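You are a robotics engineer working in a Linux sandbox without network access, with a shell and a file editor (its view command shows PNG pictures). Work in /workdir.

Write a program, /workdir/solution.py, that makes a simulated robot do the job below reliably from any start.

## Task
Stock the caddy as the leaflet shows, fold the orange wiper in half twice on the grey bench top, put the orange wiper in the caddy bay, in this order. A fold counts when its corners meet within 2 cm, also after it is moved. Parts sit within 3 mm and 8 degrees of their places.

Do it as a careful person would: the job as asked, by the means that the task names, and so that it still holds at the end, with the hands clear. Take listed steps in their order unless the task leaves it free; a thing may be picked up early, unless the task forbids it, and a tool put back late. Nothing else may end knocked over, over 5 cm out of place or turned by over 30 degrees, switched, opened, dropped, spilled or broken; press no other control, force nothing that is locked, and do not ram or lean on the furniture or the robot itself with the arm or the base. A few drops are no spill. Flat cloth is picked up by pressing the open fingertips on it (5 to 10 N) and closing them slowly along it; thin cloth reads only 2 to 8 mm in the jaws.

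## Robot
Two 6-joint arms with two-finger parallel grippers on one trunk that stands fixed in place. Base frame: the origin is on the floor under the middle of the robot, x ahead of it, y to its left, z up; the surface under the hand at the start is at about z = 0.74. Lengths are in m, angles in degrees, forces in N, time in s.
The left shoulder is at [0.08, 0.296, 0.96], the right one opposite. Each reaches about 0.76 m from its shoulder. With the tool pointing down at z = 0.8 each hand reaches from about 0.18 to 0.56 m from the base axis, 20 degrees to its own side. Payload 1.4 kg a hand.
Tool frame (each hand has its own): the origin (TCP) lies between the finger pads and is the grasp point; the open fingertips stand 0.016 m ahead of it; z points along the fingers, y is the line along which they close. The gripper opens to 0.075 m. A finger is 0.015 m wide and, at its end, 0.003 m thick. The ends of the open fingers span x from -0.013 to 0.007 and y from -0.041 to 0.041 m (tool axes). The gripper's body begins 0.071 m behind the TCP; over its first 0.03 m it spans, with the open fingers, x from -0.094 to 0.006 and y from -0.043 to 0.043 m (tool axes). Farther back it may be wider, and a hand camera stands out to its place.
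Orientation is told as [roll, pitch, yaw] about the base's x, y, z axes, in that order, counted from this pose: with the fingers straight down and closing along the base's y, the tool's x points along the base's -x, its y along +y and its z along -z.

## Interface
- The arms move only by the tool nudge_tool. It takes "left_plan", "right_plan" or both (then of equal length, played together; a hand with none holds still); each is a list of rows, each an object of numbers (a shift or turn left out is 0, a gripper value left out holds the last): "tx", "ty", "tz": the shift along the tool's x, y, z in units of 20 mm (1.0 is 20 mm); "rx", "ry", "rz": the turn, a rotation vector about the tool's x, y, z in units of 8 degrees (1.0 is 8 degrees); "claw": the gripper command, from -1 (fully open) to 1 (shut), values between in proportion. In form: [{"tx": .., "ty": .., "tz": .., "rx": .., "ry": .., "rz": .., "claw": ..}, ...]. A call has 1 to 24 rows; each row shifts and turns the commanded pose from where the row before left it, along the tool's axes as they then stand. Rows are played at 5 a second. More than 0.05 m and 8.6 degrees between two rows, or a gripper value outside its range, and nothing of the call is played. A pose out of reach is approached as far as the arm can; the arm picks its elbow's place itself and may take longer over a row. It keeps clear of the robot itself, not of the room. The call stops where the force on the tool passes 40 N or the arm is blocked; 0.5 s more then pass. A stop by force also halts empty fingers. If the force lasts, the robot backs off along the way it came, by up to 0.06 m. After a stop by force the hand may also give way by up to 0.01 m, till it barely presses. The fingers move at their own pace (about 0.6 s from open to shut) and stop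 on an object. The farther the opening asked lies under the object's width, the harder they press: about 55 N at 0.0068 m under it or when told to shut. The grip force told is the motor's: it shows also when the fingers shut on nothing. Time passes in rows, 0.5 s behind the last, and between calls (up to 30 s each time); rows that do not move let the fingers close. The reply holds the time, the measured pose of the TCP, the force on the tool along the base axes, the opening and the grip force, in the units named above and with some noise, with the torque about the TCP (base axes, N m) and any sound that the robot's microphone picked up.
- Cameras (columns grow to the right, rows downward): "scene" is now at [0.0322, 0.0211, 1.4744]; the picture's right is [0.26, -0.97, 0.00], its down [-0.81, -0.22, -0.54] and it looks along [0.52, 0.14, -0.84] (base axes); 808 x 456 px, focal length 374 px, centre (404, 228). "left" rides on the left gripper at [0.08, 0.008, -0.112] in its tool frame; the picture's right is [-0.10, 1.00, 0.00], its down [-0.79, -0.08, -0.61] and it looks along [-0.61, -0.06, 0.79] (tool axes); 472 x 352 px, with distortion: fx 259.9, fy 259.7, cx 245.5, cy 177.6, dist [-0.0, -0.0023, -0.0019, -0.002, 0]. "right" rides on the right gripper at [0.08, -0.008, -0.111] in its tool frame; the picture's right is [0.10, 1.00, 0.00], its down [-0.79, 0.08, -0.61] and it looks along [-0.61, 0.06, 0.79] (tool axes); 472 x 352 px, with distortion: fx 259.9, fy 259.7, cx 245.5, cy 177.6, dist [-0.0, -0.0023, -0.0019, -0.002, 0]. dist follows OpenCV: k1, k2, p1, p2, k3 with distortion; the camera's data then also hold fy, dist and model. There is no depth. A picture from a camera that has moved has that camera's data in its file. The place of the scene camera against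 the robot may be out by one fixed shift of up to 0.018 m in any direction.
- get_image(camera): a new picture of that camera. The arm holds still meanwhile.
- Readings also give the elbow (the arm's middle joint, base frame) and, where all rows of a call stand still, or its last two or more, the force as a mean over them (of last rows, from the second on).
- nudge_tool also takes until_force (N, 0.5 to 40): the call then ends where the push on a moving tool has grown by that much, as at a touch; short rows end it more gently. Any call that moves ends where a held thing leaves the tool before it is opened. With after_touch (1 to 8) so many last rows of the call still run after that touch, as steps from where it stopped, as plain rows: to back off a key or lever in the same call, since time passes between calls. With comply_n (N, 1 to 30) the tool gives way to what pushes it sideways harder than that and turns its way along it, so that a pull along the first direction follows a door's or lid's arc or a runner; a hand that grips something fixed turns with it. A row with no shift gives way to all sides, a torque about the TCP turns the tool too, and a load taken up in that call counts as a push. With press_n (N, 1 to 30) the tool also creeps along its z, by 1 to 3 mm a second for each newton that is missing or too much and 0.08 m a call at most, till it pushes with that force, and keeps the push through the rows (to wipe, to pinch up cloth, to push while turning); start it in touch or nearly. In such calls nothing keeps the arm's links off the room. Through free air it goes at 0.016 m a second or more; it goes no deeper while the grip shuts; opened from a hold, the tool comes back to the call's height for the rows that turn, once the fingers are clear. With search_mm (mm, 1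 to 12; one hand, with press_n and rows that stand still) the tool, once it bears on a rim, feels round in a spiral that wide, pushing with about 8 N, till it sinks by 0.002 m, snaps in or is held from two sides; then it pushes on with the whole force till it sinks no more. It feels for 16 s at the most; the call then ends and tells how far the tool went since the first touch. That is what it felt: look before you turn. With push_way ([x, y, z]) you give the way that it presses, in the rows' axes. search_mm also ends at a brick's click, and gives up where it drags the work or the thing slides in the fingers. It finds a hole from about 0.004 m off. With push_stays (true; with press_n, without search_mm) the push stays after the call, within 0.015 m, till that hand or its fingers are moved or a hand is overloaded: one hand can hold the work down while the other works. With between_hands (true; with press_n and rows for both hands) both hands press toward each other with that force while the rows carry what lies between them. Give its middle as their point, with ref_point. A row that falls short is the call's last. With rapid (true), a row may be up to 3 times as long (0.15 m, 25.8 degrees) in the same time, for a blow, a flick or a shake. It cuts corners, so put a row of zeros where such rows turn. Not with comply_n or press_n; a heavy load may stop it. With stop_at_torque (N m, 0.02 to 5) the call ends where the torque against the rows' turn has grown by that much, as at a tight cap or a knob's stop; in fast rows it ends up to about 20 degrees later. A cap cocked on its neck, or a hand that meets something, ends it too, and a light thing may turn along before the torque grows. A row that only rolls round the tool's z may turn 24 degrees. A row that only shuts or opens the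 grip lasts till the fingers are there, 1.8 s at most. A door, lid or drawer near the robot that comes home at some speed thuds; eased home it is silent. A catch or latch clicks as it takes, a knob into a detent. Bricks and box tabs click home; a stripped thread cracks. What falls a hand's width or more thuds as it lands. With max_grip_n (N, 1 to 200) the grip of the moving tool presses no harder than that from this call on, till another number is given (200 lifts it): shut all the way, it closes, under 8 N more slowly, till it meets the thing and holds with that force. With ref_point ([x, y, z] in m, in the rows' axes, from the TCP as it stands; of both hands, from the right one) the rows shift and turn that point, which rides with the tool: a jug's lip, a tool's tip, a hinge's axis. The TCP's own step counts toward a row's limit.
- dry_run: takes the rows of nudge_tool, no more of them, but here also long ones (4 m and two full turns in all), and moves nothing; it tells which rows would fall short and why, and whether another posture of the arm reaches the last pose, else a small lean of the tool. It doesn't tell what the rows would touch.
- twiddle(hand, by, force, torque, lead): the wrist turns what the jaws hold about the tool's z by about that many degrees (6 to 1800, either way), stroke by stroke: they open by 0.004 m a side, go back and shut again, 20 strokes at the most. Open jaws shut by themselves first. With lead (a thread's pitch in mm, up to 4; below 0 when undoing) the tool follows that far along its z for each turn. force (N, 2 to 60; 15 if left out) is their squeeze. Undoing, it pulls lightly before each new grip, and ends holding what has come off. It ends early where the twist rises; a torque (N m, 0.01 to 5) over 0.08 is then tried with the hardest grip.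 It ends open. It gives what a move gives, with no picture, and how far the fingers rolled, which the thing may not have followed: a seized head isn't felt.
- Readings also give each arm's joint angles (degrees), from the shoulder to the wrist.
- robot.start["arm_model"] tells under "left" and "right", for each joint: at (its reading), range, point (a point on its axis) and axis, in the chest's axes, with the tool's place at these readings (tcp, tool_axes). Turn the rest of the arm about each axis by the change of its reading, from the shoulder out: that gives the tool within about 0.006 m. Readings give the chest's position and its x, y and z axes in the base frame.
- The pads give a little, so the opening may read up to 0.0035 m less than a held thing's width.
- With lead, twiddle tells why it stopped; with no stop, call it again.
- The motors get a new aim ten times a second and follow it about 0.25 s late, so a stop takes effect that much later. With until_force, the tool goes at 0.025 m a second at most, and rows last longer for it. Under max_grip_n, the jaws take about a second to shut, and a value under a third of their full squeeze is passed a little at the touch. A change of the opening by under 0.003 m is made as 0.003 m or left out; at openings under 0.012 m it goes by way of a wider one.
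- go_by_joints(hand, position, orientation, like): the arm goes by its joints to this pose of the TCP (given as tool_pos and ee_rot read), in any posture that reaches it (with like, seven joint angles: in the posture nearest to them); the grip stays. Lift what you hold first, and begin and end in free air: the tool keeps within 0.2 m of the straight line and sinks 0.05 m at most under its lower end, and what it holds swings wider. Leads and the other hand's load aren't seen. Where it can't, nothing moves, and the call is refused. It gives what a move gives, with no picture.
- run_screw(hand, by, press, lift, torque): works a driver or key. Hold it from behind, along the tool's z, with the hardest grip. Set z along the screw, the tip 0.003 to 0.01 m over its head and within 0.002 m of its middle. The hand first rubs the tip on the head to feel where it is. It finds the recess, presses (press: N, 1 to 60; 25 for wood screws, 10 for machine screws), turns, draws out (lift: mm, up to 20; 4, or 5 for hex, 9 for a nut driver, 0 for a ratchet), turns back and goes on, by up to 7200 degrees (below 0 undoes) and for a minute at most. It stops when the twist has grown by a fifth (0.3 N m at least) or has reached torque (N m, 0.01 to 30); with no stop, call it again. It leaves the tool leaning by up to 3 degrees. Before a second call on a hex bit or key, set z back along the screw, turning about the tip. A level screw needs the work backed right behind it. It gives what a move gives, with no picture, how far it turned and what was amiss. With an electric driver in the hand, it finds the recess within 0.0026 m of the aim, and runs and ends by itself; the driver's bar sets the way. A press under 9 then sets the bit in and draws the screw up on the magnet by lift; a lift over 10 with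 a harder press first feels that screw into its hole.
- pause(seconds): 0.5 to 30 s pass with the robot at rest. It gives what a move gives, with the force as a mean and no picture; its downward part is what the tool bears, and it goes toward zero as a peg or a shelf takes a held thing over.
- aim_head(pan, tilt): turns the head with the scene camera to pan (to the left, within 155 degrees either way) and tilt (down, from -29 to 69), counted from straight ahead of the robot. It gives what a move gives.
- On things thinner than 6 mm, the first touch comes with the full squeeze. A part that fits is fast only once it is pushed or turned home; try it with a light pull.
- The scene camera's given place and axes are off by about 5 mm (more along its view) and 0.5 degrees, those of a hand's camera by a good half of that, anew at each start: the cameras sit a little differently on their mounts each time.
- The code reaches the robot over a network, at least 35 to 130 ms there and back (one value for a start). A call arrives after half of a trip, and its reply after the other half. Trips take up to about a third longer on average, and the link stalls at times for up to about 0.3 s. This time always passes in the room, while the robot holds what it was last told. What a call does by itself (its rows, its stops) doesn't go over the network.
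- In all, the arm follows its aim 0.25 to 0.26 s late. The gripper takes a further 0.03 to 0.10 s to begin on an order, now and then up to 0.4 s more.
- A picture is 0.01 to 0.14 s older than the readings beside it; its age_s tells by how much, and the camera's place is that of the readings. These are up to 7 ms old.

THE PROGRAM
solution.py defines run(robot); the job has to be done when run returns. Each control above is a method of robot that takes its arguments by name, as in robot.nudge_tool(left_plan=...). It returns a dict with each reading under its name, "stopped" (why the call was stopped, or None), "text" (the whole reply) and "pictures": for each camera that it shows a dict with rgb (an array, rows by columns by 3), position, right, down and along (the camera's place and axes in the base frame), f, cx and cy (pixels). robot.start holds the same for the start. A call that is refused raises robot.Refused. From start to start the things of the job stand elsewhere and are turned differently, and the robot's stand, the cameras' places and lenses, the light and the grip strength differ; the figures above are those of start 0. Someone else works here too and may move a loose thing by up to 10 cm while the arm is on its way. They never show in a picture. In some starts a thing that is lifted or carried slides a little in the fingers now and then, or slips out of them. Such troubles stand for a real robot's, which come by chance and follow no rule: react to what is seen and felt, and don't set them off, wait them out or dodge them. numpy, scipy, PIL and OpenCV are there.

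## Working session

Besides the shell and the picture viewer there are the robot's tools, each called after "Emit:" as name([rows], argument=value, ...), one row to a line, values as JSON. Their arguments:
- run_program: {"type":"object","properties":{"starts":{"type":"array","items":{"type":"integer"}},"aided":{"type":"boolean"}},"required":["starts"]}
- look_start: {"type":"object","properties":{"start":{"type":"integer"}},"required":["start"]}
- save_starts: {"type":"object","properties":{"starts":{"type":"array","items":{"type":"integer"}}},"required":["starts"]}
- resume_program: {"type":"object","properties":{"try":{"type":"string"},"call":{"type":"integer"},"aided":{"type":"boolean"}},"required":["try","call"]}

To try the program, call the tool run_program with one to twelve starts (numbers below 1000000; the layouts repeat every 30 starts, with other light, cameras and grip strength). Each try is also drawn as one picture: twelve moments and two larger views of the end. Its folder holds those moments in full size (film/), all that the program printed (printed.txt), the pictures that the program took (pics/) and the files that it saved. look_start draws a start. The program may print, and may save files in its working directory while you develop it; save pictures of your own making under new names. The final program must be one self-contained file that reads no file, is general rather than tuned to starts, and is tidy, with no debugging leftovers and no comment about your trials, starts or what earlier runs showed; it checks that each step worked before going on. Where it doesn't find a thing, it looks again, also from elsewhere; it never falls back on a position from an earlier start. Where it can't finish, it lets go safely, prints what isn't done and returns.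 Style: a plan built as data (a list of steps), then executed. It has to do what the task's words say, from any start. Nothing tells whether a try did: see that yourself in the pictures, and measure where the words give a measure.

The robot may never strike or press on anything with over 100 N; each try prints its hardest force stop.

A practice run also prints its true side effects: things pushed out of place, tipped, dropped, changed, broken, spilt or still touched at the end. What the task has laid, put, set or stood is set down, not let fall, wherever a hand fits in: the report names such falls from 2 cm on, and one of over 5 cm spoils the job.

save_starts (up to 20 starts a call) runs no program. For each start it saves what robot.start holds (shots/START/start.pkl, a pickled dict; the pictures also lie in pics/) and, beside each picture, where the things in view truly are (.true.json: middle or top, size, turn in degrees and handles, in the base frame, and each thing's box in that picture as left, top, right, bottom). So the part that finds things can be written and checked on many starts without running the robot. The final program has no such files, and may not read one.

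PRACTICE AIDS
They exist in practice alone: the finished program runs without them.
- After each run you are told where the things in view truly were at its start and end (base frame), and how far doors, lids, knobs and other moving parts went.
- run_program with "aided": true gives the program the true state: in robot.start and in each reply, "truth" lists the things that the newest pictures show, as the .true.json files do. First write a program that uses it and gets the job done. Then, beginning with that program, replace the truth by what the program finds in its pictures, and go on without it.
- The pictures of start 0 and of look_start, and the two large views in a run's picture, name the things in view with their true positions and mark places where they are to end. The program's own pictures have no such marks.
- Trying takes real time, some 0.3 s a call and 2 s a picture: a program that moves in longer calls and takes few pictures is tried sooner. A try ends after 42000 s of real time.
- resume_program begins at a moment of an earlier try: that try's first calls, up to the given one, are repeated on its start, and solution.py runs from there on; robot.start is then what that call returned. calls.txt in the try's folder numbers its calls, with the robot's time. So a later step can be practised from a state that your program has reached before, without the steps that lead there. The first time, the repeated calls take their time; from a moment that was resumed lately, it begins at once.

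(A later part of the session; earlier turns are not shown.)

```bash
cd /workdir/dev; cat src/60_wiper.py src/62_handling.py
```

```text
# ---------------------------------------------------------------- seeing the wiper

WIPER_SIDE = 0.292
WIPER_Z = BENCH_Z + 0.002
WIPER_CHART = Chart((0.10, -0.85), (0.90, 0.40), 0.001)


def wiper_cover(view):
    """For each pixel the share that the wiper takes up."""
    red, green, blue = np.moveaxis(view.smooth + 5, -1, 0)
    orange = (red > 2.0 * blue) & (red > 1.45 * green) & (green > 1.27 * blue)
    core = ndimage.binary_opening(orange, np.ones((4, 4)))
    if core.sum() < 250:
        raise Trouble("the wiper is not seen")
    warm = view.rgb[..., 1] - view.rgb[..., 2]
    usual = blurred(warm * core, 4) / np.maximum(blurred(core, 4), 1e-6)
    usual = np.where(ndimage.binary_dilation(core, iterations=12), usual, np.inf)
    return np.where(core, 1, np.clip(warm / np.maximum(usual, 0.5 * np.median(warm[core])), 0, 1)).astype(np.float32)


@dataclass
class Corner:
    """Where two straight stretches of an outline meet: their directions from there, their lengths."""

    point: np.ndarray
    ways: np.ndarray
    lengths: np.ndarray
    blunt: float
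    index: int

    @property
    def angle(self):
        return np.degrees(np.arccos(self.ways[0] @ self.ways[1]))


def line_through(points):
    """The middle and direction of the line that fits points, and their greatest distance from it."""
    offsets = points - points.mean(0)
    way = np.linalg.svd(offsets, full_matrices=False)[2][0]
    return points.mean(0), way * np.sign(way @ offsets[-1]), np.abs(np.cross(offsets, way)[:, 2]).max()


def crossing(a, a_way, b, b_way):
    return a + a_way * np.cross(b - a, b_way)[2] / np.cross(a_way, b_way)[2]


class Outline:
    """The wiper's outline as if it all lay at one height, counter-clockwise from above.

    With near, it is the outline of the piece that shows most around that point.
    """

    def __init__(self, view, near=None, z=WIPER_Z):
        self.view, pixels = view, view.project(WIPER_CHART.points(z))
        self.seen = ~cover(view, grow=3, arms=False)(WIPER_CHART.points(z))
        mask = (view.sample(pixels, blurred(wiper_cover(view), 0.5)) > 0.5) & self.seen
        around = True if near is None else np.linalg.norm(WIPER_CHART.points(near[2]) - near, axis=-1) < 0.07
        self.mask = ndimage.binary_fill_holes(largest_patch(mask, around))
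        if self.mask.sum() < 1000:
            raise Trouble("the wiper is not on the bench")
        border = cv2.findContours(self.mask.astype(np.uint8), cv2.RETR_EXTERNAL, cv2.CHAIN_APPROX_NONE)[0][0]
        places = ndimage.gaussian_filter1d(WIPER_CHART.place(border[:, 0, ::-1]), 1.5, axis=0, mode="wrap")
        run = np.cumsum(np.linalg.norm(places - np.roll(places, 1, 0), axis=1))
        even = np.arange(0, run[-1], 0.001)
        self.points = np.c_[np.stack([np.interp(even, run, each) for each in places.T], 1), np.full(len(even), z)]
        self.sure = WIPER_CHART.read(ndimage.minimum_filter(self.seen, 7), self.points) > 0.5
        self.sure &= ~cover(view)(self.points)
        self.area = self.mask.sum() * WIPER_CHART.cell**2
        self.middle = at_height(WIPER_CHART.place(np.argwhere(self.mask).mean(0)), z)

    def farthest(self, heading):
        return self.points[(self.points @ level(heading)).argmax()]

    def inward_at(self, tip):
        """The heading from a tip of the outline into the cloth."""
        gaps = np.linalg.norm(self.points - tip, axis=1)
        return heading_of(self.points[gaps < gaps.min() + 0.03].mean(0) - tip)

    @cached_property
    def depth(self):
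        return ndimage.distance_transform_edt(self.mask) * WIPER_CHART.cell

    @cached_property
    def corners(self):
        before, after = (unit(np.roll(self.points, shift, 0) - self.points) for shift in (20, -20))
        bend = np.degrees(np.arctan2(np.cross(-before, after)[:, 2], -(before * after).sum(1)))
        corners = []
        for index in np.flatnonzero((bend == ndimage.maximum_filter1d(bend, 41, mode="wrap")) & (bend > 45)):
            sides = [(index + way * np.arange(8, 320)) % len(bend) for way in (1, -1)]
            if not all(self.sure[side[5:22]].all() for side in sides):
                continue
            lengths = [max(n for n in range(20, 313, 4) if n == 20 or line_through(self.points[side[:n]])[2] < 0.004)
                       for side in sides]
            (a, a_way, _), (b, b_way, _) = (line_through(self.points[side[:min(n, 50)]]) for side, n in zip(sides, lengths))
            point = crossing(a, a_way, b, b_way)
            corners.append(Corner(point, np.array([a_way, b_way]), (np.array(lengths) + 8) / 1000,
                                  np.linalg.norm(self.points - point, axis=1).min(), index))
        return corners

    @cached_property
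    def frame(self):
        """The corners of the four straight lines that fit best, counter-clockwise."""
        corners = np.c_[cv2.boxPoints(cv2.minAreaRect(self.points[:, :2].astype(np.float32))), [self.middle[2]] * 4]
        corners = corners[np.argsort(heading_of(corners - self.middle))]
        for reach in (0.04, 0.015, 0.008):
            lines = []
            for start, side in zip(corners, np.roll(corners, -1, 0) - corners):
                share = (self.points - start) @ side / (side @ side)
                near = (np.abs(share - 0.5) < 0.42) & (np.abs(np.cross(self.points - start, unit(side))[:, 2]) < reach)
                lines.append(line_through(self.points[near])[:2] if near.sum() > 20 else (start, unit(side)))
            corners = np.array([crossing(*lines[k - 1], *lines[k]) for k in range(4)])
        return corners

    def misfit(self, length, width):
        """By how much the outline departs from a rectangle of this size."""
        sides = np.roll(self.frame, -1, 0) - self.frame
        lengths = np.linalg.norm(sides, axis=1)
        outside = np.cross(self.points[:, None] - self.frame, unit(sides))[..., 2].max(1)
        skew = abs(unit(sides[0] - sides[2]) @ (sides[1] - sides[3])) / 2
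        dbg('misfit', lengths, round(outside.max(), 4), round(outside.min(), 4), round(skew, 4))  #dbg
        return max(min(np.abs(lengths - np.roll([length, width] * 2, k)).max() for k in (0, 1)),
                   outside.max(), -outside.min() / 2, skew / 2)


PLY_CHART = Chart((-0.03, -0.03), (0.09, 0.07), 0.00075)
# The steps in shade that mark a ply's edge, where it is straight and where it is wavy.
STRAIGHT_STEP, WAVY_STEP = 0.008, 0.018
# Along a ply's edge: the cost of a cell without a mark, the worth of one on the outline, the cost of a bend, the weight of the next cell.
UNMARKED, ON_RIM, BEND, FADING = 0.65, 0.13, 0.08, 0.99


def edge_filter(angle):
    """A filter for sharp steps in shade across a line at an angle to the rows."""
    along, across = np.tensordot(turn_about_z(angle)[:2, :2], np.mgrid[-7:8, -7:8][::-1], 1)
    narrow, wide = (across * np.exp(-((across / width) ** 2 + (along / 2) ** 2) / 2) for width in (0.8, 1.6))
    return narrow / (narrow * across).sum() - wide / (wide * across).sum()


def ply_marks(shade):
    """How surely each cell lies on a step from shade to light that runs roughly along the rows."""
    slope = ndimage.gaussian_filter(shade, (1.1, 3.0), order=(1, 0))
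    straight = (slope - ndimage.median_filter(slope, (9, 1))) / STRAIGHT_STEP
    wavy = np.max([cv2.filter2D(shade.copy(), -1, edge_filter(angle)) for angle in range(-40, 41, 20)], 0) / WAVY_STEP
    return np.maximum(np.clip(straight, 0, 0.88), np.clip(wavy, 0, 1))


def best_runs(gains):
    """For each cell the most that can be gained on a fairly straight way from there to the last column."""
    runs = gains.copy()
    for column in reversed(range(gains.shape[1] - 1)):
        ahead = FADING * runs[:, column + 1]
        runs[:, column] += np.maximum(ahead, ndimage.maximum_filter1d(ahead, 3) - BEND)
    return runs


def ply_corners(view, corner, ways):
    """The top ply's corner near a corner of the folded wiper, and the tip of the outline that lies farthest from it.

    ways are the directions of the two edges from that corner. The top ply's edges run
    along the outline, or within it as sharp steps from shade to light.
    """
    offsets = PLY_CHART.points(0)[..., :2]
    places = corner + offsets @ ways
    pixels, hidden = view.project(places), cover(view, grow=3, arms=False)(places)
    cloth = largest_patch(ndimage.binary_fill_holes(view.sample(pixels, blurred(wiper_cover(view), 0.5)) > 0.5) & ~hidden)
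    if cloth.sum() < 1500:
        raise Trouble("the wiper's corner is not seen")
    depth, shade = ndimage.distance_transform_edt(cloth | hidden), np.log(view.sample(pixels)[..., 0] + 20)
    scores = np.zeros(cloth.shape)
    for turned in (np.asarray, np.transpose):
        within, on_rim = ply_marks(turned(shade)) - UNMARKED, ON_RIM - 0.02 * (turned(depth) - 1)
        scores += turned(best_runs(np.select([turned(hidden), turned(depth) > 3.5, turned(depth) > 0], [0, within, on_rim], -1)))
    top = places[cloth][scores[cloth].argmax()]
    tips = [places[cloth][(offsets[cloth] @ shares).argmin()] for shares in ([1, 0.45], [0.45, 1])]
    return top, max(tips, key=lambda tip: np.linalg.norm(tip - top))


# ---------------------------------------------------------------- handling the wiper

PLEAT_OPENING = 0.040
SHUT = 0.0
MOST_ROLL = 0.3
# Openings of the jaws: empty, the least with a good hold, the most with one ply, the most with any cloth.
EMPTY, THINNEST, ONE_PLY, THICKEST = 0.0002, 0.0008, 0.0031, 0.018


@dataclass
class Pinch:
    """A grip on flat cloth: the place between the open fingertips and the way from the first to the second.

    Fingertips that stand on the cloth draw its top ply into a pleat; on the bench astride a corner they
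    gather all plies. The hand moves by drift while its fingers close. facing, if given,
    tells which way round the hand has to stand. The second fingertip stands higher than the first by rise.
    """

    place: np.ndarray
    way: np.ndarray
    opening: float = PLEAT_OPENING
    drift: np.ndarray = field(default_factory=lambda: np.zeros(3))
    facing: np.ndarray = None
    cost: float = 0.0
    rise: float = 0.0
    weight: float = 7.0

    def at(self, opening):
        return self.place + self.drift * max(1 - opening / self.opening, 0)

    def moved(self, motion):
        turn = motion[:3, :3]
        return replace(self, place=carry(motion, self.place), way=turn @ self.way, drift=turn @ self.drift,
                       facing=None if self.facing is None else turn @ self.facing)


@dataclass
class Hold:
    """A pinch and the hand's heading and lean for it."""

    pinch: Pinch
    heading: float
    lean: float
    cost: float = 0.0

    @property
    def axes(self):
        return tool_axes(self.heading, self.lean)

    def pose(self, opening=FULL_OPENING):
        span = np.clip(opening + 0.003, 0.016, self.pinch.opening)
        roll = np.cross(self.pinch.way, UP) * min(self.pinch.rise / span, MOST_ROLL)
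        return at_tip(self.pinch.at(opening), Rotation.from_rotvec(roll).as_matrix() @ self.axes)

    def moved(self, motion):
        return replace(self, pinch=self.pinch.moved(motion), heading=self.heading + heading_of(motion[:3, 0]))


def tips(rig, hands=SIDE):
    return {hand: tip_of(rig.arms[hand].pose) for hand in hands}


def holds_for(room, hand, pinch):
    """The ways in which a hand can take a pinch, each with the arm's balls there."""
    holds = [Hold(replace(pinch, facing=level(heading)), heading, lean, pinch.cost + (lean / 25) ** 2)
             for heading in wrapped(heading_of(pinch.way) + np.array([-90, 90])) for lean in range(-20, 56, 5)
             if pinch.facing is None or pinch.facing @ level(heading) > -1e-6]
    poses = np.array([[hold.pose(), hold.pose(0), shifted(hold.pose(), 0.04 * UP)] for hold in holds])
    points, axes = poses[..., :3, 3], poses[..., :3, :3]
    fits = room.arms[hand].reaches(points, axes, 0.012, 5).all(1)
    twists = wrapped(heading_of(axes[..., 1]) - 90 - heading_of(points - arm_root(hand)))
    balls = [arm_balls(hand, points[:, k], axes[:, k], pinch.opening * (k != 1)) for k in range(poses.shape[1])]
    costs = crowding(np.min([room.clearance(each) for each in balls], 0), 0.015) + ((twists / 70) ** 4).max(1)
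    return [(replace(holds[k], cost=holds[k].cost + costs[k]), [(middles[k], radii) for middles, radii in balls])
            for k in np.flatnonzero(fits & (costs < 100))]


def best_holds(room, pinches, idle=None):
    """The cheapest holds, out of several pinches for each hand, that keep the arms apart; and their cost.

    idle holds the balls of an arm that stays where it is.
    """
    options = [[option for pinch in some for option in holds_for(room, hand, pinch)] for hand, some in pinches.items()]
    choices = [(sum(hold.cost for hold, _ in each), *zip(*each)) for each in product(*options)]
    best, least = None, 200
    for cost, holds, balls in sorted(choices, key=lambda choice: choice[0]):
        if cost < least:
            cost += crowding(min(map(balls_apart, balls[0], repeat(idle) if idle else balls[1])) - 0.012, 0.025)
        if cost < least:
            best, least = dict(zip(pinches, holds)), cost
    return best, least


def choose_holds(room, pinches, idle=None):
    holds, cost = best_holds(room, pinches, idle)
    if holds is None:
        raise Trouble("the hands cannot take the wiper where it lies")
    dbg('chosen', round(cost, 1), [(round(h.heading), h.lean, h.pinch.place[:2]) for h in holds.values()])  #dbg
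    return holds


def hover_over(rig, room, holds, height, opening=None):
    travel(rig, room, {hand: shifted(hold.pose(), height * UP) for hand, hold in holds.items()},
           jaws={hand: opening or hold.pinch.opening for hand, hold in holds.items()})


def touch_down(rig, poses, weights):
    """Bring fingertips straight down until they press with their weights; returns how far off they are."""
    rig.settle({hand: shifted(pose, 0.009 * UP) for hand, pose in poses.items()}, within=0.002, step=0.02)
    rig.press({hand: [shifted(pose, z * UP) for z in (0.006, 0.003, 0.001, 0, 0)] for hand, pose in poses.items()},
              {hand: [-share * weights[hand] * UP for share in (0, 0, 0, 0.5, 1)] for hand in poses})
    misses = {hand: tips(rig)[hand] - tip_of(pose) for hand, pose in poses.items()}
    dbg('touch', {hand: (np.round(1e3 * misses[hand], 1), rig.arms[hand].force) for hand in poses})  #dbg
    return {hand: np.clip(miss, (-0.01, -0.01, -0.004), (0.01, 0.01, 0.03)) for hand, miss in misses.items()}


def lift_off(rig, weights, height=0.025, opening=None):
    """Take the weights off the fingertips before they rise, so that they do not skid."""
    rises, shares = (0, 0, 0.003, 0.01, height), (0.6, 0.2, 0, 0, 0)
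    rig.press({hand: [shifted(rig.arms[hand].pose, rise * UP) for rise in rises] for hand in weights},
              {hand: [-share * weight * UP for share in shares] for hand, weight in weights.items()},
              None if opening is None else dict.fromkeys(weights, [opening] * len(rises)))


def pinch_up(rig, holds):
    """Press the fingertips on the cloth, close them along it and lift; returns the holds that caught it, as they came about."""
    weights = {hand: hold.pinch.weight for hand, hold in holds.items()}
    misses = touch_down(rig, {hand: hold.pose() for hand, hold in holds.items()}, weights)
    for until, push in ((0.014, 3.3), (SHUT, 1.6)):
        for _ in range(3):
            count = int(max(max(rig.arms[hand].opening for hand in holds) - until, 0) / 0.0036) + 1
            openings = {hand: line(rig.arms[hand].opening, until, count) for hand in holds}
            ways = {hand: [shifted(hold.pose(each), misses[hand]) if hold.pinch.drift.any() else hold.pose() for each in openings[hand]]
                    for hand, hold in holds.items()}
            forces = {hand: [push * unit(hold.pinch.drift) - weights[hand] * UP] * count for hand, hold in holds.items()}
            if not rig.press(ways, forces, openings):
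                break
    lift_off(rig, weights, opening=SHUT)
    [rig.look(hand) for hand in holds]; W('closed')  #dbg
    dbg('closed', [rig.arms[hand].opening for hand in holds])  #dbg
    return {hand: hold.moved(pose_of(at_height(misses[hand], 0))) for hand, hold in holds.items()
            if THINNEST <= rig.arms[hand].opening < THICKEST}


def close_on(rig, holds):
    caught = pinch_up(rig, holds)
    if len(caught) < len(holds):
        raise Trouble("the fingers did not catch the wiper")
    return caught


def lead_wiper(rig, room, tracks, ends, shares=None, step=0.025, **options):
    """Lead fingertips along equally long lists of points while the hands turn toward end axes."""
    wishes = {}
    for hand, track in tracks.items():
        start = rig.arms[hand].pose
        end = at_tip(track[-1], ends[hand])
        shares = line(0, 1, len(track)) if shares is None else shares
        wishes[hand] = [at_tip(point, turning(hand, start, end, share)) for point, share in zip(track, shares)]
    follow(rig, room, wishes, step=step, **options)
    if any(rig.arms[hand].opening < EMPTY for hand in tracks):
        raise Trouble("the wiper slipped out of the fingers")


def line(start, end, count):
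    return np.linspace(start, end, count + 1)[1:]


def carry_wiper(rig, room, tops, axes, **options):
    """Lift the held cloth and bring the fingertips to their tops, turning it on the way."""
    starts = tips(rig, tops)
    first, last = (np.mean(list(each.values()), 0) for each in (starts, tops))
    shares = line(0, 1, 10)
    late, early = np.clip(1.6 * shares - 0.6, 0, 1), np.minimum(2 * shares, 1)
    across, up = (late, early) if last[2] > first[2] + 0.05 else (shares, shares**3)
    middles = first + (last - first) * np.c_[across, across, up]
    tracks = {}
    for hand in tops:
        out, goal = starts[hand] - first, tops[hand] - last
        turns = heading_of(out) + wrapped(heading_of(goal) - heading_of(out)) * across
        spans = line(np.linalg.norm(out[:2]), np.linalg.norm(goal[:2]), len(shares))
        tracks[hand] = middles + level(turns) * spans[:, None] + shares[:, None] * goal[2] * UP
    lead_wiper(rig, room, tracks, axes, across, step=0.03, rest=3, **options)


def span_of(rig):
    return np.linalg.norm(np.subtract(*tips(rig).values()))


def park(rig, room, hands=SIDE):
    away = [hand for hand in hands if gap(rig.arms[hand].pose, park_pose(hand))[0] > 0.05]
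    if away:
        travel(rig, room, {hand: park_pose(hand) for hand in away})


def look_over(rig, room):
    """The wiper's outline with the hands out of the way; where it does not show, the head looks round."""
    park(rig, room)
    outline = None
    for pan in (0, -25, 25):
        if pan:
            rig.take(rig.robot.aim_head(pan=pan, tilt=HEAD_TILT))
        with suppress(Trouble):
            outline = Outline(rig.look("scene"))
            break
    if pan:
        rig.take(rig.robot.aim_head(pan=0, tilt=HEAD_TILT))
    if outline is None:
        raise Trouble("the wiper is not found")
    dbg_survey(outline)  #dbg
    if not pan and (room.floor(outline.points) == BENCH_Z).all():
        follow_caddy(rig, room, outline.view)
    return outline


def let_go(rig, room, hands=SIDE):
    """Bring held cloth down well within the bench's edge, open the hands and take them out of the way."""
    holding = {hand: tip for hand, tip in tips(rig, hands).items() if rig.arms[hand].opening < THICKEST and tip[2] > WIPER_Z + 0.035}
    with suppress(Trouble):
        if holding:
            inward = max(room.front + 0.15 - min(tip[0] for tip in holding.values()), 0) * level(0)
            tracks = {hand: [tip + inward / 2, *line(tip + inward, at_height(tip + inward, WIPER_Z + 0.02), 4)] for hand, tip in holding.items()}
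            lead_wiper(rig, room, tracks, {hand: rig.arms[hand].pose[:3, :3] for hand in holding})
    rig.shift(dict.fromkeys(hands, 0.003 * UP), jaws=dict.fromkeys(hands, PLEAT_OPENING), rest=2)
    park(rig, room, hands)
```

```bash
cd /workdir/dev; cat src/64_spreading.py; cat dbg.py plan.py B.sh build.py
```

```text
# ---------------------------------------------------------------- spreading the wiper out

SIDE_GAP = 0.04
TIP_DEPTH = 0.019
DIAGONAL = WIPER_SIDE * np.sqrt(2)
# Ways of fingertips that lay cloth out, from hanging free to lying: the distance to go and the height, in lengths of the cloth.
LONG_WAY = [(1.22, 1.1), (1.02, 0.93), (0.79, 0.78), (0.53, 0.53), (0.27, 0.27)]


def working_corner(room):
    """Where the near left corner of the wiper is to lie: beside the caddy, in reach of both hands."""
    return np.array([max(room.front + 0.015, 0.275), min(room.caddy[1, 3] - CADDY_HALF[1] - SIDE_GAP, 0), WIPER_Z])


def pleats_near(room, outline, tip, inset=0.011):
    """For some directions the pleat nearest to a tip that has both fingertips on the cloth."""
    places = Chart(tip - 0.1, tip + 0.1, 0.002).points(WIPER_Z).reshape(-1, 3)
    places[:, 0] = np.maximum(places[:, 0], max(room.front + 0.012, 0.262))
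    pinches = []
    for way in level(outline.inward_at(tip) + np.arange(-75, 90, 30)):
        draw = way * PLEAT_OPENING / 2
        inside = np.minimum(*(WIPER_CHART.read(outline.depth, places + side * draw) for side in (-1, 1)))
        costs = np.linalg.norm(places - tip, axis=1) + 5 * np.maximum(inset - inside, 0)
        pinches.append(Pinch(places[costs.argmin()], way, drift=draw, cost=costs.min() / 0.01))
    return pinches


def gathers_near(room, outline, tip):
    """For some directions the pinch that stands astride a tip and pushes its edges together."""
    offsets = outline.points[np.linalg.norm(outline.points - tip, axis=1) < 0.03] - tip
    pinches = []
    for turn, facing in product((0, -15, 15, -30, 30), (1, -1)):
        ahead, across = level(outline.inward_at(tip) + turn + np.array([0, 90]))
        depth = TIP_DEPTH - 0.004 * facing
        sides = offsets[offsets @ ahead < depth + 0.002] @ across
        place = at_height(tip + (depth - 0.008) * ahead + across * (sides.min() + sides.max()) / 2, BENCH_Z)
        pinches.append(Pinch(place, across, max(np.ptp(sides), 0.02) + 0.016, 0.008 * ahead, facing * ahead,
                             (turn / 12) ** 2, weight=4.5))
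    return pinches


def take_tips(rig, room, outline, wanted, pinches_near):
    """Pinch tips of the outline where a look from close by shows them; tells the heading of the cloth from each hand's own."""
    idle = next((arm.balls for hand, arm in rig.arms.items() if hand not in wanted), None)
    pinches = {hand: pinches_near(room, outline, tip) for hand, tip in wanted.items()}
    holds = choose_holds(room, pinches, idle)
    hover_over(rig, room, holds, 0.06)
    for hand, tip in wanted.items():
        closer = Outline(rig.look(hand), holds[hand].pinch.place)
        near = np.linalg.norm(closer.points - tip, axis=1) < 0.035
        if not near.any():
            raise Trouble("the wiper is not where it was")
        nearest = np.flatnonzero(near)[(closer.points[near] @ level(outline.inward_at(tip))).argmin()]
        dbg('closer', hand, tip[:2], np.round(1e3 * (closer.points[nearest] - tip)[:2]), closer.sure[nearest])  #dbg
        if closer.sure[nearest] and pinches_near is gathers_near:
            pinches[hand] = gathers_near(room, closer, closer.points[nearest])
        elif closer.sure[nearest]:
            pinches[hand] = [pinch.moved(pose_of(closer.points[nearest] - tip)) for pinch in pinches[hand]]
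        pinches[hand] = [replace(pinch, facing=level(holds[hand].heading)) for pinch in pinches[hand]
                         if pinch.facing is None or pinch.facing @ level(holds[hand].heading) > 0]
    holds = choose_holds(room, pinches, idle)
    hover_over(rig, room, holds, 0.03)
    close_on(rig, holds)
    return {hand: outline.inward_at(tip) - holds[hand].heading for hand, tip in wanted.items()}


def take_one_ply(rig, room, hand, heading, choices):
    """Pinch the tip that points toward a heading; again and in other ways while that takes no ply or several."""
    for left, pinches_near in reversed(list(enumerate(reversed(choices)))):
        outline = Outline(rig.look("scene"))
        try:
            twists = take_tips(rig, room, outline, {hand: outline.farthest(heading)}, pinches_near)
            if rig.arms[hand].opening < ONE_PLY or not left:
                return twists
        except Trouble:
            if not left:
                raise
        let_go(rig, room, [hand])


def track_to(end, heading, length, way):
    return np.array([at_height(end - length * back * level(heading), WIPER_Z + length * up) for back, up in way] + [end])


def stretch(rig):
    """Draw the hands apart until the cloth between them is taut."""
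    gain = 1
    while gain > 0.011 and span_of(rig) < DIAGONAL - 0.03:
        before = span_of(rig)
        rig.shift({"right": 0.022 * level(-90)}, step=0.012)
        gain = span_of(rig) - before
        dbg('stretch', round(before, 3), round(gain, 3), [arm.force[1] for arm in rig.arms.values()], [arm.opening for arm in rig.arms.values()])  #dbg


def lay_out(rig, room, twists, end, heading, length):
    """Lift held cloth of a length until it hangs free and draw it out toward a heading, with the hands turned to let it trail.

    The left hand, or else the right one, comes down at the end; two hands keep the cloth taut between them.
    """
    track, both = track_to(end, heading, length, LONG_WAY), len(twists) == 2
    track[0, 2] = max(track[0, 2], WIPER_Z + 0.31)
    aside, axes = {"left": 0 * UP, "right": both * span_of(rig) * level(-90)}, {}
    for hand, twist in twists.items():
        radials = heading_of(track + aside[hand] - arm_root(hand))
        trail, most = heading + 180 + 45 * both * SIDE[hand] * np.cos(np.radians(heading)), 100 - np.ptp(radials) / 2
        axes[hand] = tool_axes(radials.mean() + np.clip(wrapped(trail - twist - radials.mean()), -most, most), 0)
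    carry_wiper(rig, room, {hand: track[0] + aside[hand] for hand in twists}, axes)
    if both:
        stretch(rig)
        aside["right"] = (span_of(rig) - 0.004) * level(-90)
    rig.look('scene'); W('hanging')  #dbg
    lead_wiper(rig, room, {hand: track[1:] + aside[hand] for hand in twists}, axes)


def unfold(rig, room, heading):
    """Open the cloth corner by corner: what trails behind when it is drawn out is one of its own corners."""
    start, length = working_corner(room) + 0.015 * UP, DIAGONAL - TIP_DEPTH
    for count in range(5):
        twists = take_one_ply(rig, room, "right", heading, (gathers_near, pleats_near))
        lay_out(rig, room, twists, start + [0.12, -0.07 - length, 0], -90, length - 0.02)
        offsets = Outline(rig.look("scene")).points - tips(rig)["right"]
        trailing = offsets[np.linalg.norm(offsets, axis=1).argmax()]
        heading = heading_of(trailing)
        dbg('# drawn', np.linalg.norm(trailing)); W('drawn')  #dbg
        if np.linalg.norm(trailing) > length - 0.055 - 0.015 * count:
            break
        let_go(rig, room)
    else:
        raise Trouble("the wiper does not fall open")
    twists |= take_one_ply(rig, room, "left", heading, (gathers_near, pleats_near))
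    lay_out(rig, room, twists, start + [0.02, -0.03, 0], 180, DIAGONAL / 2)
    let_go(rig, room, ["right"])
    rig.look('scene'); dbg('# triangle'); W('triangle')  #dbg
    twists |= take_one_ply(rig, room, "right", 0, [partial(pleats_near, inset=inset) for inset in (0.02, 0.04, 0.011)])
    lay_out(rig, room, twists, working_corner(room) + [0.29, -0.02, 0.02], 0, 0.255)
    let_go(rig, room)
    room.trailed = 180


def tip_cost(room, corner):
    """How little a tip of the outline promises to be one of the cloth's own corners."""
    return corner.blunt / 0.01 + abs(corner.angle - 90) / 20 + 0.03 / corner.lengths.min() + 5 * (corner.point[0] < room.front)


def fetch_back(rig, room, outline):
    """Take cloth that lies on the caddy, or where its tips cannot be had, to the free part of the bench."""
    places = outline.middle + np.r_[np.zeros((1, 3)), 0.04 * level(np.arange(0, 360, 60))] + 0.006 * UP
    pleats = [Pinch(place, level(heading), cost=1e3 * np.sum((place - outline.middle) ** 2))
              for place in places[WIPER_CHART.read(outline.depth, places) > 0.015] for heading in range(0, 180, 30)]
    holds = choose_holds(room, {"right": pleats}, rig.arms["left"].balls)
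    hover_over(rig, room, holds, 0.05)
    close_on(rig, holds)
    lay_out(rig, room, {"right": 90 - holds["right"].heading}, working_corner(room) + [0.12, -0.3, 0.015], -90, 0.22)
    let_go(rig, room)


def spread_wiper(rig, room, outline):
    """One go at getting the cloth flat, by the means that its outline and the goes so far suggest."""
    park(rig, room)
    room.trailed = None
    clean, goes = near_hem(outline, 0.03), room.goes
    near = clean or Hem({hand: outline.farthest(180 - 50 * side) for hand, side in SIDE.items()})
    is_open = outline.area > 0.62 * WIPER_SIDE**2 and near.length > 0.19 and (len(goes) < 5 or "unfold" in goes[-5:])
    holds = is_open and hem_holds(room, near, partial(edge_gathers, inset=0 if clean else 0.008))
    if outline.middle[1] > room.caddy[1, 3] - CADDY_HALF[1] or not holds and goes[-4:] == ["unfold"] * 4:
        goes.append("fetch")
        fetch_back(rig, room, outline)
    elif not goes and lies_halved(rig, room, outline, 0.045):
        goes.append("reopen")
        reopen(rig, room, outline)
    elif holds and clean and goes[-2:] != ["draw back"] * 2:
        goes.append("draw back")
        draw_back(rig, room, near, holds)
    elif holds:
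        goes.append("turn over")
        turn_over(rig, room, near, holds)
    else:
        best = min(outline.corners, key=lambda corner: tip_cost(room, corner), default=None)
        goes.append("unfold")
        unfold(rig, room, heading_of(best.point - outline.middle) if goes[:-1] and best else -125)
# ---- dev only
import pickle as _pk, time as _time, os as _os
np.set_printoptions(precision=4, suppress=True, linewidth=200)
class _D: n=0; t0=_time.time(); truth={}; calls=0; time=0; on=True; last=None; tag=''
def dbg(*a):
    if _D.on: print(f'[{_time.time()-_D.t0:.0f}s c{_D.calls} t{_D.time}]',*a,file=open('log.txt','a'))
    else: print(*a)
def dbg_move(rig,hand,reply,options):
    arm=rig.arms[hand]
    print(f'c{_D.calls} t{reply["time"]}',hand,'at',arm.point,'off',np.round((arm.read[:3,3]-pose_at(hand,arm.aim)[:3,3])*1e3,1),np.round(arm.angles-arm.aim,2),'F',arm.force,'open',arm.opening,options,reply['stopped'],
          [l for l in reply['text'].split('\n') if not l.startswith(('left_','right_','time:','chest','head pan')) and 'joints allow' not in l],file=open('moves.txt','a'))
def dbg_view(rig,camera,view):
    view.n=_D.n; d=dict(vars(view)); d['rgb']=np.clip(np.round(view.rgb),0,255).astype(np.uint8)
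    view.n=_D.n
    _pk.dump(dict(view=d,cam=camera,truth=_D.truth,calls=_D.calls),open(f'v{_D.n:03d}_{camera}.pkl','wb')); _D.n+=1
def dbg_save(name,**k):
    if _D.on: _pk.dump(k,open(f's{_D.n:03d}_{name}.pkl','wb'))
def dbg_img(name,im):
    if _D.on: cv2.imwrite(f'i{_D.n:03d}_{name}.png',np.clip(im,0,255).astype(np.uint8)[...,::-1])
class Rec:
    def __init__(s,r):
        s._r=r; s.start=r.start; s.Refused=r.Refused; s._t(r.start)
    def _t(s,rep):
        _D.last=rep; _D.time=rep.get('time',_D.time)
        _D.truth={**_D.truth,**{t['name']:t for t in rep.get('truth') or []}}
    def __getattr__(s,n):
        def f(**k):
            rep=getattr(s._r,n)(**k); _D.calls+=1; s._t(rep); return rep
        return f
def load_view(f):
    d=_pk.load(open(f,'rb')); v=View.__new__(View); v.arms_in_view=[]; vars(v).update(d['view']); v.rgb=v.rgb.astype(np.float32); v.truth=d['truth']; v.cam=d['cam']; v.calls=d['calls']; v.n=f[-14:]
    if int(f.split('/')[-2].split('_')[0])<=136 and v.tool is not None: v.pose=shifted(v.pose,-0.001*UP); v.tool=shifted(v.tool,-0.001*UP)
    return v
def start_sig(robot):
    p=robot.start['pictures']; return tuple(np.round(np.r_[p['scene']['position'],robot.start['head pan, tilt']],3).tolist())
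def dev_setup(robot,park=True):
    rig=Rig(robot); sig=start_sig(robot) if {'left','scene'}<=set(robot.start.get('pictures',{})) else None
    if park:
        rig.swing({h:park_pose(h) for h in SIDE}); rig.take(robot.aim_head(pan=0,tilt=57))
    if sig in _CAL or (sig is None and _USE):
        c=_CAL[sig or _USE]
        for h,a in rig.arms.items(): a.errors,a.camera_error=map(np.array,c['arms'][h])
        rig.scene_error=np.array(c['scene']); caddy=np.array(c['caddy'])
    else:
        view=rig.look('scene'); seen=find_caddy(view)
        caddy=calibrate(rig,find_room(view,rig.arms))
        rig.scene_error=fit_scene_camera(view,caddy,seen)
    dbg_save('cal',sig=sig,caddy=caddy,arms={h:(a.errors,a.camera_error) for h,a in rig.arms.items()},scene=rig.scene_error)
    _D.caddy=caddy
    return rig,caddy
def mine(points): return np.array(points)
def W(tag=''):
    if 'orange wiper' not in _D.truth: return
    w=_D.truth['orange wiper']; c=mine(w['own_corners']); tag=='_' or dbg('wiper',tag,np.round(c,3).tolist(),w['lies_open'],w['top_z'],'sides',np.round(np.linalg.norm(c-np.roll(c,1,0),axis=1),3)); return c
def dev_room(caddy,arms=None):
    cx,cy=caddy[:2,3]
    lx,ly=_D.truth['leaflet']['centre'][:2] if 'leaflet' in _D.truth else (cx+0.35,cy-0.08)
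    return Room(arms or {h:Arm(h) for h in SIDE},caddy,cx-0.19,cy+0.385,pose_of([lx,ly,BENCH_Z])@turn_about_z(_D.truth['leaflet']['yaw']+90 if 'leaflet' in _D.truth else 0)@small_motion([-0.097,0,0,0,np.radians(LEAFLET_LEAN),0]),{**{k:Part(k,at_height(carry(caddy,k.socket),BAY_Z)) for k in KINDS},**{k.name:Part(k,at_height(_D.truth[k.name]['centre'],BENCH_Z)) for k in KINDS if k.name in _D.truth}})
def FE(tag):
    c=W(tag)
    if c is None: return
    d=lambda i,j:np.linalg.norm(c[i]-c[j]); dbg(tag,'fold1 err',np.round(min([d(0,1),d(2,3)],[d(0,3),d(1,2)],key=max),4),'all',round(max(d(i,j) for i in range(4) for j in range(i)),4))
def survey(rig,tag):
    o=Outline(rig.look('scene')); dbg('#',tag,round(o.area,4)); dbg('tips',[(np.round(c.point[:2],3).tolist(),round(c.angle),c.lengths.tolist(),round(float(c.blunt),3)) for c in o.corners]); FE('# '+tag); return o
def SE(tag):
    c=W(tag)
    if c is None: return
    pairs=min([(0,1),(3,2)],[(0,3),(1,2)],key=lambda ps:max(np.linalg.norm(c[i]-c[j]) for i,j in ps))
    u=unit(at_height(c[list(pairs[0])].mean(0)-c[list(pairs[1])].mean(0),0)); u*=np.sign(u[0]); w=np.cross(u,UP)
    dbg('strip errors (along, out)',[(np.round(c[i,:2],3).tolist(),np.round(1e3*np.array([(c[i]-c[j])@u,(c[i]-c[j])@w,c[i,2]-c[j,2]])).tolist()) for i,j in pairs])

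def true_of(room,kind):
    t=_D.truth.get(kind.name); c=_D.truth.get('care caddy')
    if not t or not c: return None
    M=getattr(_D,'M',None)
    if M is None: M=_D.M=_D.caddy@np.linalg.inv(caddy_pose(*c['centre'][:2],c['yaw']+90))
    return carry(M,t['centre']),t['tilt']
def dbg_part(tag,view,room,part,*a):
    t=true_of(room,part.kind)
    dbg(tag,getattr(view,'n',''),part.kind.name,np.round(a,2),*(() if t is None else ('err',np.round(1e3*(part.middle-t[0]),1),'tilt',round(part.tilt,1),t[1])))

def dbg_sink(tag,rig,room,seat):
    a=rig.arms['left']; p=room.held.moved(a.pose); t=true_of(room,seat.kind); fw=unit(np.cross(UP,a.pose[:3,1]))*-1; R=np.array([fw,np.cross(UP,fw),UP])
    dbg(tag,seat.kind.name[:6],'est',np.round(1e3*R@(p.foot-seat.foot),1),*(() if t is None else ('true',np.round(1e3*R@(t[0]-seat.kind.seat(_D.caddy).middle),1),'tilt',t[1])),'F',np.round(R@a.force,1),'lean',round(np.degrees(np.arccos(-a.pose[2,2]))))
def order_corners(c):
    """ids of the true corners: L1 L2 R2 R1, from the flat cloth"""
    near=np.argsort(c[:,0])[:2]; far=np.argsort(c[:,0])[2:]; nl,nr=sorted(near,key=lambda k:-c[k,1]); fl,fr=sorted(far,key=lambda k:-c[k,1]); _D.ids=[fl,nl,nr,fr]
def fmt(p): return '('+','.join(f'{1e3*x:.0f}' for x in p)+')'
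def ST(tag):
    c=W('_')
    if c is None or not hasattr(_D,'ids'): return
    c=c[_D.ids]
    if np.linalg.norm(c[0]-c[3])>0.2: dbg('ST',tag,'L',fmt(c[1]-c[0]),'R',fmt(c[2]-c[3]))
    else: dbg('ST',tag,*[fmt(p) for p in c[1:]-c[0]],'all',round(1e3*pdist(c).max()))
def dbg_plies(hem,seen,corners,misses,worst,room):
    c=W('_'); n=_D.n-len(seen); tops={h:s[0] for h,s in seen.items()}; z=tops['left'][2]
    txt={h:f'{h[0]}:{"TIP" if corners[h] is not tops[h] else ""} miss {fmt(misses[h][:2])} tip {fmt((seen[h][1]-tops[h])[:2])}' for h in tops}
    if c is None or not hasattr(_D,'ids'): dbg('PLIES',n,round(1e3*worst),*txt.values()); return
    c=c[_D.ids]; T={'left':c[1],'right':c[2]} if len(tops)==2 else {'left':c[3]}; L={'left':c[0],'right':c[3]}
    dbg('PLIES',n,*[txt[h]+f' toperr {fmt((tops[h]-T[h])[:2])} lowerr {h in room.lowest and fmt((room.lowest[h]-L[h])[:2])}' for h in tops]); ST('look')
    if len(tops)==2: dbg_save('plies',hem={h:at_height(p,z) for h,p in hem.corners.items()},lower=L,top=T,all=c,z=z,views={h:n+k for k,h in enumerate(tops)})
    else: dbg_save('stack',view=n,all=c,corner=hem.corners['left'],ways=np.array([hem.inward,hem.along]),top=tops['left'],tip=seen['left'][1],low=room.lowest.get('left'))
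def dbg_behind(view,places):
    c=W('_'); dbg('BEHIND',view.n,round(float(view.sample(view.project(places), wiper_cover(view)).mean()),2),'' if c is None or not hasattr(_D,'ids') else np.round(1e3*(c[_D.ids,2]-BENCH_Z)))
def dbg_flat():
    c=W('flat')
    if c is not None: order_corners(c)
def dbg_survey(o):
    dbg('#',_D.tag,round(o.area,4),'view',_D.n-1); FE('# '+_D.tag)
    if _D.tag!='spread': ST(_D.tag)
def dbg_trouble(e):
    import traceback
    dbg('TROUBLE',_D.tag,e)
    if not isinstance(e,Trouble): dbg('CRASH',traceback.format_exc())
_TAGS={'spread the wiper out':'spread','fold the wiper in half':'fold1','match the corners of the first fold':'align','fold the wiper in half again':'fold2','match the corners of the second fold':'tidy','put the wiper into the bay':'stow','match the corners in the bay':'bay'}
from scipy.spatial.distance import pdist
class TimeUp(Exception): pass
def dbg_step(step,rig,room):
    _D.tag=_TAGS.get(step.name,step.name.replace('put the ','').replace(' into its socket','').replace(' ','_'))
    if _D.time>getattr(_D,'until',1e9) and (_D.tag=='spread' or _D.time>_D.until+250): raise TimeUp()
def dbg_result(step,room,ok):
    dbg('RESULT',room.goes[-1].replace(' ','') if _D.tag=='spread' and room.goes else _D.tag,ok)
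real_run=run
def layout_of(robot):
    return _CAL.get(start_sig(robot),{}).get('start')
def run(robot):
    n=layout_of(robot); parts,_D.until=ARGS
    with suppress(TimeUp):
        if n is None: _D.until+=100; return real_run(robot)
        rig,caddy=dev_setup(robot); plan=make_plan()
        if n in parts: room=replace(find_room(rig.look('scene'),rig.arms),caddy=caddy)
        else: room=dev_room(caddy,rig.arms); plan=plan[-7:]
        while True:
            dbg('DONE',execute(plan,rig,room)); plan=plan[-7:]
#!/bin/bash
# B.sh template 'args' [start] [lib]
cd /workdir/dev; (cat ${4:-loop.py}; sed "s/ARGS/$2/" $1) > cur.py; python3 build.py cur.py ${3:-25}
#!/usr/bin/env python3
"""build.py [exp.py|dev|final] [start to use when resuming] : solution.py from src/ (+ dbg + experiment); also lib.py for offline use"""
import sys,glob,os,re,pickle
import numpy as np
os.chdir(os.path.dirname(os.path.abspath(__file__)))
src=''.join(open(f).read() for f in sorted(glob.glob('src/*.py')))
cal=pickle.load(open('calcache.pkl','rb')) if os.path.exists('calcache.pkl') else {}
L=lambda a:np.round(a,6).tolist()
for f in sorted(glob.glob('../runs/*/s*_cal.pkl')):
    c=pickle.load(open(f,'rb'))
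    if int(f.split('/')[2].split('_')[0])<=136:
        for a,b in c['arms'].values():
            if len(a)==12: a[8]-=0.001
    if c.get('sig') and len(c['arms']['left'][0])==12: cal[c['sig']]=dict(start=int(f.split('/')[2].split('start')[1]),caddy=L(c['caddy']),scene=L(c['scene']),arms={h:(L(a),L(b)) for h,(a,b) in c['arms'].items()})
pickle.dump(cal,open('calcache.pkl','wb'))
use=[s for s,c in cal.items() if len(sys.argv)>2 and c['start']==int(sys.argv[2])]
d=open('dbg.py').read()+f'\n_CAL={cal!r}\n_USE={use[0] if use else None}\n'
open('lib.py','w').write(src+'\n'+d+'\n_D.on=False\n')
if len(sys.argv)>1:
    if sys.argv[1]=='final':
        out=''.join(l for l in src.splitlines(True) if not l.rstrip().endswith('#dbg')).rstrip()+'\n'
    else:
        out=src+'\n'+d+'\n'+(open(sys.argv[1]).read() if sys.argv[1]!='dev' else '')+'\n_run=run\ndef run(robot):\n    try: _run(Rec(robot))\n    except Exception:\n        import traceback; dbg(traceback.format_exc()[-900:])\n'
    compile(out,'solution.py','exec'); open('../solution.py','w').write(out)
```

```bash
cd /workdir/dev; cat st2.py; python3 st2.py 170 stow | cut -c1-230; echo; python3 st2.py 170 fold2 | cut -c1-230
```

```text
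import sys,re,glob
for R in sorted(glob.glob(f'../runs/{sys.argv[1]}_*')):
    buf=[]
    for l in open(R+'/log.txt'):
        m=re.match(r'\[\d+s c(\d+) t([\d.]+)\] (.*)',l)
        if not m: continue
        x=m[3]
        if x.startswith('ST '): buf.append(x[3:].replace(' all ',' ='))
        if x.startswith('closed ['): buf.append('o'+x[8:-1])
        if x.startswith('BEHIND'): buf.append('v'+x[7:])
        if x.startswith('RESULT'):
            if x.split()[1]==sys.argv[2]:
                st=[b for b in buf if b.startswith('stage')]
                print(R[17:],' | '.join(b for b in buf if not b.startswith('stage') or b is st[0]))
            buf=[]
1 taking (1,-2,2) (2,8,3) (4,-4,6) =13 | o0.0061 | v58 0.0 [24. 30. 34. 69.] | closed (-1,1,6) (3,-1,10) (1,-2,45) =45 | stage (-1,1,5) (3,0,10) (2,0,45) =45 | down (-2,1,5) (3,1,10) (2,8,45) =46 | stow (5,-4,14) (-2,4,15) (-1,-1,
10 taking (3,-6,2) (-15,-8,4) (-8,-4,5) =18 | o0.0067 | v51 0.0 [32. 32. 37. 40.] | closed (3,1,0) (-11,1,5) (-7,4,8) =15 | stage (3,1,0) (-11,4,5) (-6,7,6) =15 | down (3,1,1) (-10,3,6) (-6,5,8) =14 | stow (-1,0,1) (-17,12,6) (-17
10 taking (-5,-3,1) (-6,9,-1) (8,-2,6) =19 | o0.0065 | v128 0.0 [23. 28. 40. 43.] | closed (-3,6,5) (-4,5,17) (4,7,20) =22 | stage (-3,8,1) (-4,15,12) (4,17,14) =22 | down (-4,7,4) (-5,7,17) (3,8,19) =21 | stow (-7,0,1) (-13,6,6) 
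15 taking (-9,-3,0) (-21,2,4) (-16,-20,12) =28 | o0.0046 | v137 0.0 [22. 23. 33. 53.] | closed (-7,1,1) (-19,12,11) (-13,4,31) =34 | stage (-7,1,1) (-19,14,8) (-13,11,30) =34 | down (-7,1,1) (-18,13,10) (-12,7,32) =35 | stow (-7,0
2 taking (-4,0,4) (-11,7,8) (8,-13,30) =35 | o0.0068 | v64 0.0 [20. 25. 37. 64.] | closed (1,11,5) (5,19,17) (3,9,44) =45 | stage (0,11,1) (4,23,9) (4,25,38) =46 | down (0,12,2) (3,22,13) (2,19,42) =46 | stow (-1,9,2) (-2,26,2) (-
22 taking (-17,21,0) (-11,-3,5) (-18,23,4) =29 | o0.0076 | v124 0.0 [23. 30. 43. 40.] | closed (-4,5,7) (-8,7,20) (-4,5,17) =23 | stage (-5,6,7) (-9,10,19) (-5,9,16) =23 | down (-6,6,7) (-10,10,19) (-5,9,16) =24 | stow (-1,21,0) (
25 taking (3,-6,10) (19,11,6) (16,-16,14) =28 | o0.0062 | v60 0.0 [33. 29. 23. 60.] | closed (0,10,-4) (6,-2,-10) (11,3,27) =38 | stage (0,9,-6) (6,-4,-9) (12,9,25) =37 | down (-2,9,-5) (3,-3,-11) (20,6,21) =37 | stow (-2,13,3) (1
25 taking (8,3,9) (-6,-6,9) (-6,-12,13) =21 | o0.0049 | v122 0.0 [30. 39. 44. 71.] | closed (3,-6,9) (-7,9,14) (-7,-11,41) =43 | stage (3,-5,9) (-8,9,13) (-6,-9,42) =43 | down (5,-6,8) (-5,8,15) (7,-9,41) =43 | stow (13,1,12) (-2,
3 taking (-4,1,6) (-2,-7,12) (3,-15,11) =19 | o0.0048 | v58 0.0 [21. 38. 38. 42.] | closed (-10,7,17) (-8,9,17) (-2,7,21) =22 | stage (-13,11,12) (-11,13,10) (-5,13,16) =21 | down (-11,9,15) (-9,11,14) (-3,10,19) =22 | stow (-7,11
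8 taking (3,-4,-14) (63,-45,-10) (1,-7,-9) =78 | o0.0042 | v92 0.0 [31. 40. 28. 57.] | closed (16,-11,9) (59,-18,-3) (-3,-18,26) =68 | stage (15,-4,13) (61,-16,3) (-9,-3,25) =75 | down (17,-7,10) (61,-17,2) (-2,-10,28) =69 | stow 
9 taking (1,-2,2) (-7,-11,8) (-5,-18,9) =21 | o0.0066 | v47 0.0 [19. 44. 53. 58.] | closed (-2,-1,25) (-9,5,34) (-13,4,39) =41 | stage (-1,11,23) (-8,20,28) (-12,21,34) =42 | down (-1,1,25) (-9,9,32) (-13,8,39) =42 | stow (-2,0,2)
9 taking (3,5,3) (1,-1,5) (-2,-11,10) =18 | o0.0051 | v123 0.0 [26. 35. 43. 68.] | closed (4,-1,9) (3,4,17) (5,6,42) =43 | stage (5,5,7) (3,12,13) (7,25,35) =44 | down (4,2,10) (2,6,18) (5,11,42) =44 | stow (3,14,0) (-1,16,8) (0,1

0 taking L (7,2,4) R (11,23,-3) | o0.0025 | v61 0.0 [ 1.  1. 44. 40.] | down (-17,-15,0) (5,-22,40) (-9,-22,26) =46 | fold2 (-18,-15,0) (0,-13,26) (-19,-20,14) =32 | patted (-18,-15,0) (-5,-7,12) (-21,-20,5) =29 | fold2 (-18,-15,0
1 taking L (8,5,3) R (4,2,1) | o0.0023 | v48 0.0 [11. 13. 40. 30.] | down (1,-1,1) (8,-7,22) (7,-14,21) =26 | fold2 (0,-2,1) (1,6,2) (5,-4,13) =15 | patted (1,-2,2) (2,8,3) (4,-4,6) =13 | fold2 (1,-2,2) (2,8,3) (4,-4,6) =13
10 taking L (3,-10,-1) R (-1,9,4) | o0.0027 | v41 0.0 [ 5.  5. 52. 24.] | down (2,-10,0) (-5,-8,34) (7,-36,26) =45 | fold2 (3,-6,2) (-14,-7,4) (-11,-12,19) =25 | patted (3,-6,2) (-15,-8,5) (-8,-4,5) =18 | fold2 (3,-6,2) (-15,-8,4)
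10 taking L (1,-2,1) R (0,9,8) | o0.0025 | v118 0.0 [ 5.  6. 49. 26.] | down (-5,-3,1) (13,-8,31) (7,-28,22) =36 | fold2 (-5,-4,0) (-4,8,2) (4,-9,10) =20 | patted (-5,-3,1) (-6,9,-1) (8,-2,6) =19 | fold2 (-5,-3,1) (-6,9,-1) (8,-2,
15 taking L (-8,-5,0) R (2,1,5) | o0.0026 | v127 0.0 [ 1.  1. 47. 39.] | down (-7,-3,0) (5,-22,45) (-5,-22,33) =50 | fold2 (-8,-3,0) (-21,1,5) (-16,-20,13) =29 | patted (-9,-3,0) (-21,2,4) (-16,-20,12) =28 | fold2 (-9,-3,0) (-21,2
2 taking L (-1,-2,15) R (-5,8,10) | o0.0034 | v54 0.0 [ 2. 17. 38. 23.] | down (-1,-5,14) (14,-16,44) (12,-33,23) =49 | fold2 (-4,-1,5) (-10,7,9) (8,-13,31) =35 | patted (-4,0,4) (-11,7,8) (8,-13,30) =35 | fold2 (-4,0,4) (-11,7,8)
2 taking L (1,-3,2) R (-5,13,11) | o0.0083 | v138 0.0 [ 1.  3. 53. 17.] | down L (3,-2,2) R (15,238,27) | fold2 L (4,0,2) R (10,240,10) | patted L (4,0,2) R (11,241,3) | fold2 L (4,0,2) R (11,241,3)
22 taking L (-24,14,5) R (9,22,8) | o0.003 | v114 0.0 [ 1.  6. 48. 37.] | down (-18,18,0) (-9,8,7) (-13,-5,23) =33 | fold2 (-18,20,0) (-11,2,4) (-14,17,23) =32 | patted (-17,21,0) (-11,-3,5) (-18,23,4) =29 | fold2 (-17,21,0) (-11,
25 taking L (8,-5,10) R (2,10,4) | o0.0027 | v50 0.0 [ 7. 17. 44. 36.] | down (4,-10,11) (15,-21,19) (21,-32,27) =47 | fold2 (4,-9,12) (16,4,16) (16,-21,18) =32 | patted (3,-6,10) (19,11,6) (16,-16,14) =28 | fold2 (3,-6,10) (19,11
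25 taking L (10,-7,12) R (1,10,4) | o0.0024 | v112 0.0 [ 8. 20. 46. 40.] | down (9,-7,11) (1,-20,27) (8,-20,30) =37 | fold2 (8,1,11) (-5,-7,10) (-4,-11,14) =18 | patted (8,3,9) (-6,-6,9) (-6,-12,13) =21 | fold2 (8,3,9) (-6,-6,9) (
3 taking L (-5,1,8) R (-9,5,-2) | o0.0024 | v48 0.0 [ 1.  9. 36. 32.] | down (-4,1,7) (4,-8,13) (2,-30,23) =38 | fold2 (-4,1,6) (-2,-7,13) (3,-20,17) =26 | patted (-4,1,6) (-2,-7,12) (3,-15,11) =19 | fold2 (-4,1,6) (-2,-7,12) (3,-
8 taking L (-2,-2,-13) R (68,6,12) | o0.0017 | v82 0.0 [17.  4. 32. 34.] | down (-1,-2,-13) (57,-42,-11) (-6,-11,11) =74 | fold2 (-2,-2,-13) (58,-43,-10) (-3,-8,2) =73 | patted (3,-4,-14) (63,-45,-10) (1,-7,-9) =78 | fold2 (3,-4,-
9 taking L (1,-2,2) R (-1,7,1) | o0.0024 | v37 0.0 [ 2.  4. 30. 20.] | down (1,-2,2) (0,-12,15) (8,-23,21) =32 | fold2 (1,-2,2) (-6,-11,9) (-5,-20,10) =23 | patted (1,-2,2) (-7,-11,8) (-5,-18,9) =21 | fold2 (1,-2,2) (-7,-11,8) (-5
9 taking L (0,2,5) R (4,7,6) | o0.0027 | v113 0.0 [ 1.  6. 49. 46.] | down (4,5,7) (8,-5,26) (0,-11,21) =28 | fold2 (3,5,5) (1,-2,6) (-1,-11,12) =18 | patted (3,5,3) (1,-1,5) (-2,-11,10) =18 | fold2 (3,5,3) (1,-1,5) (-2,-11,10) =1
```

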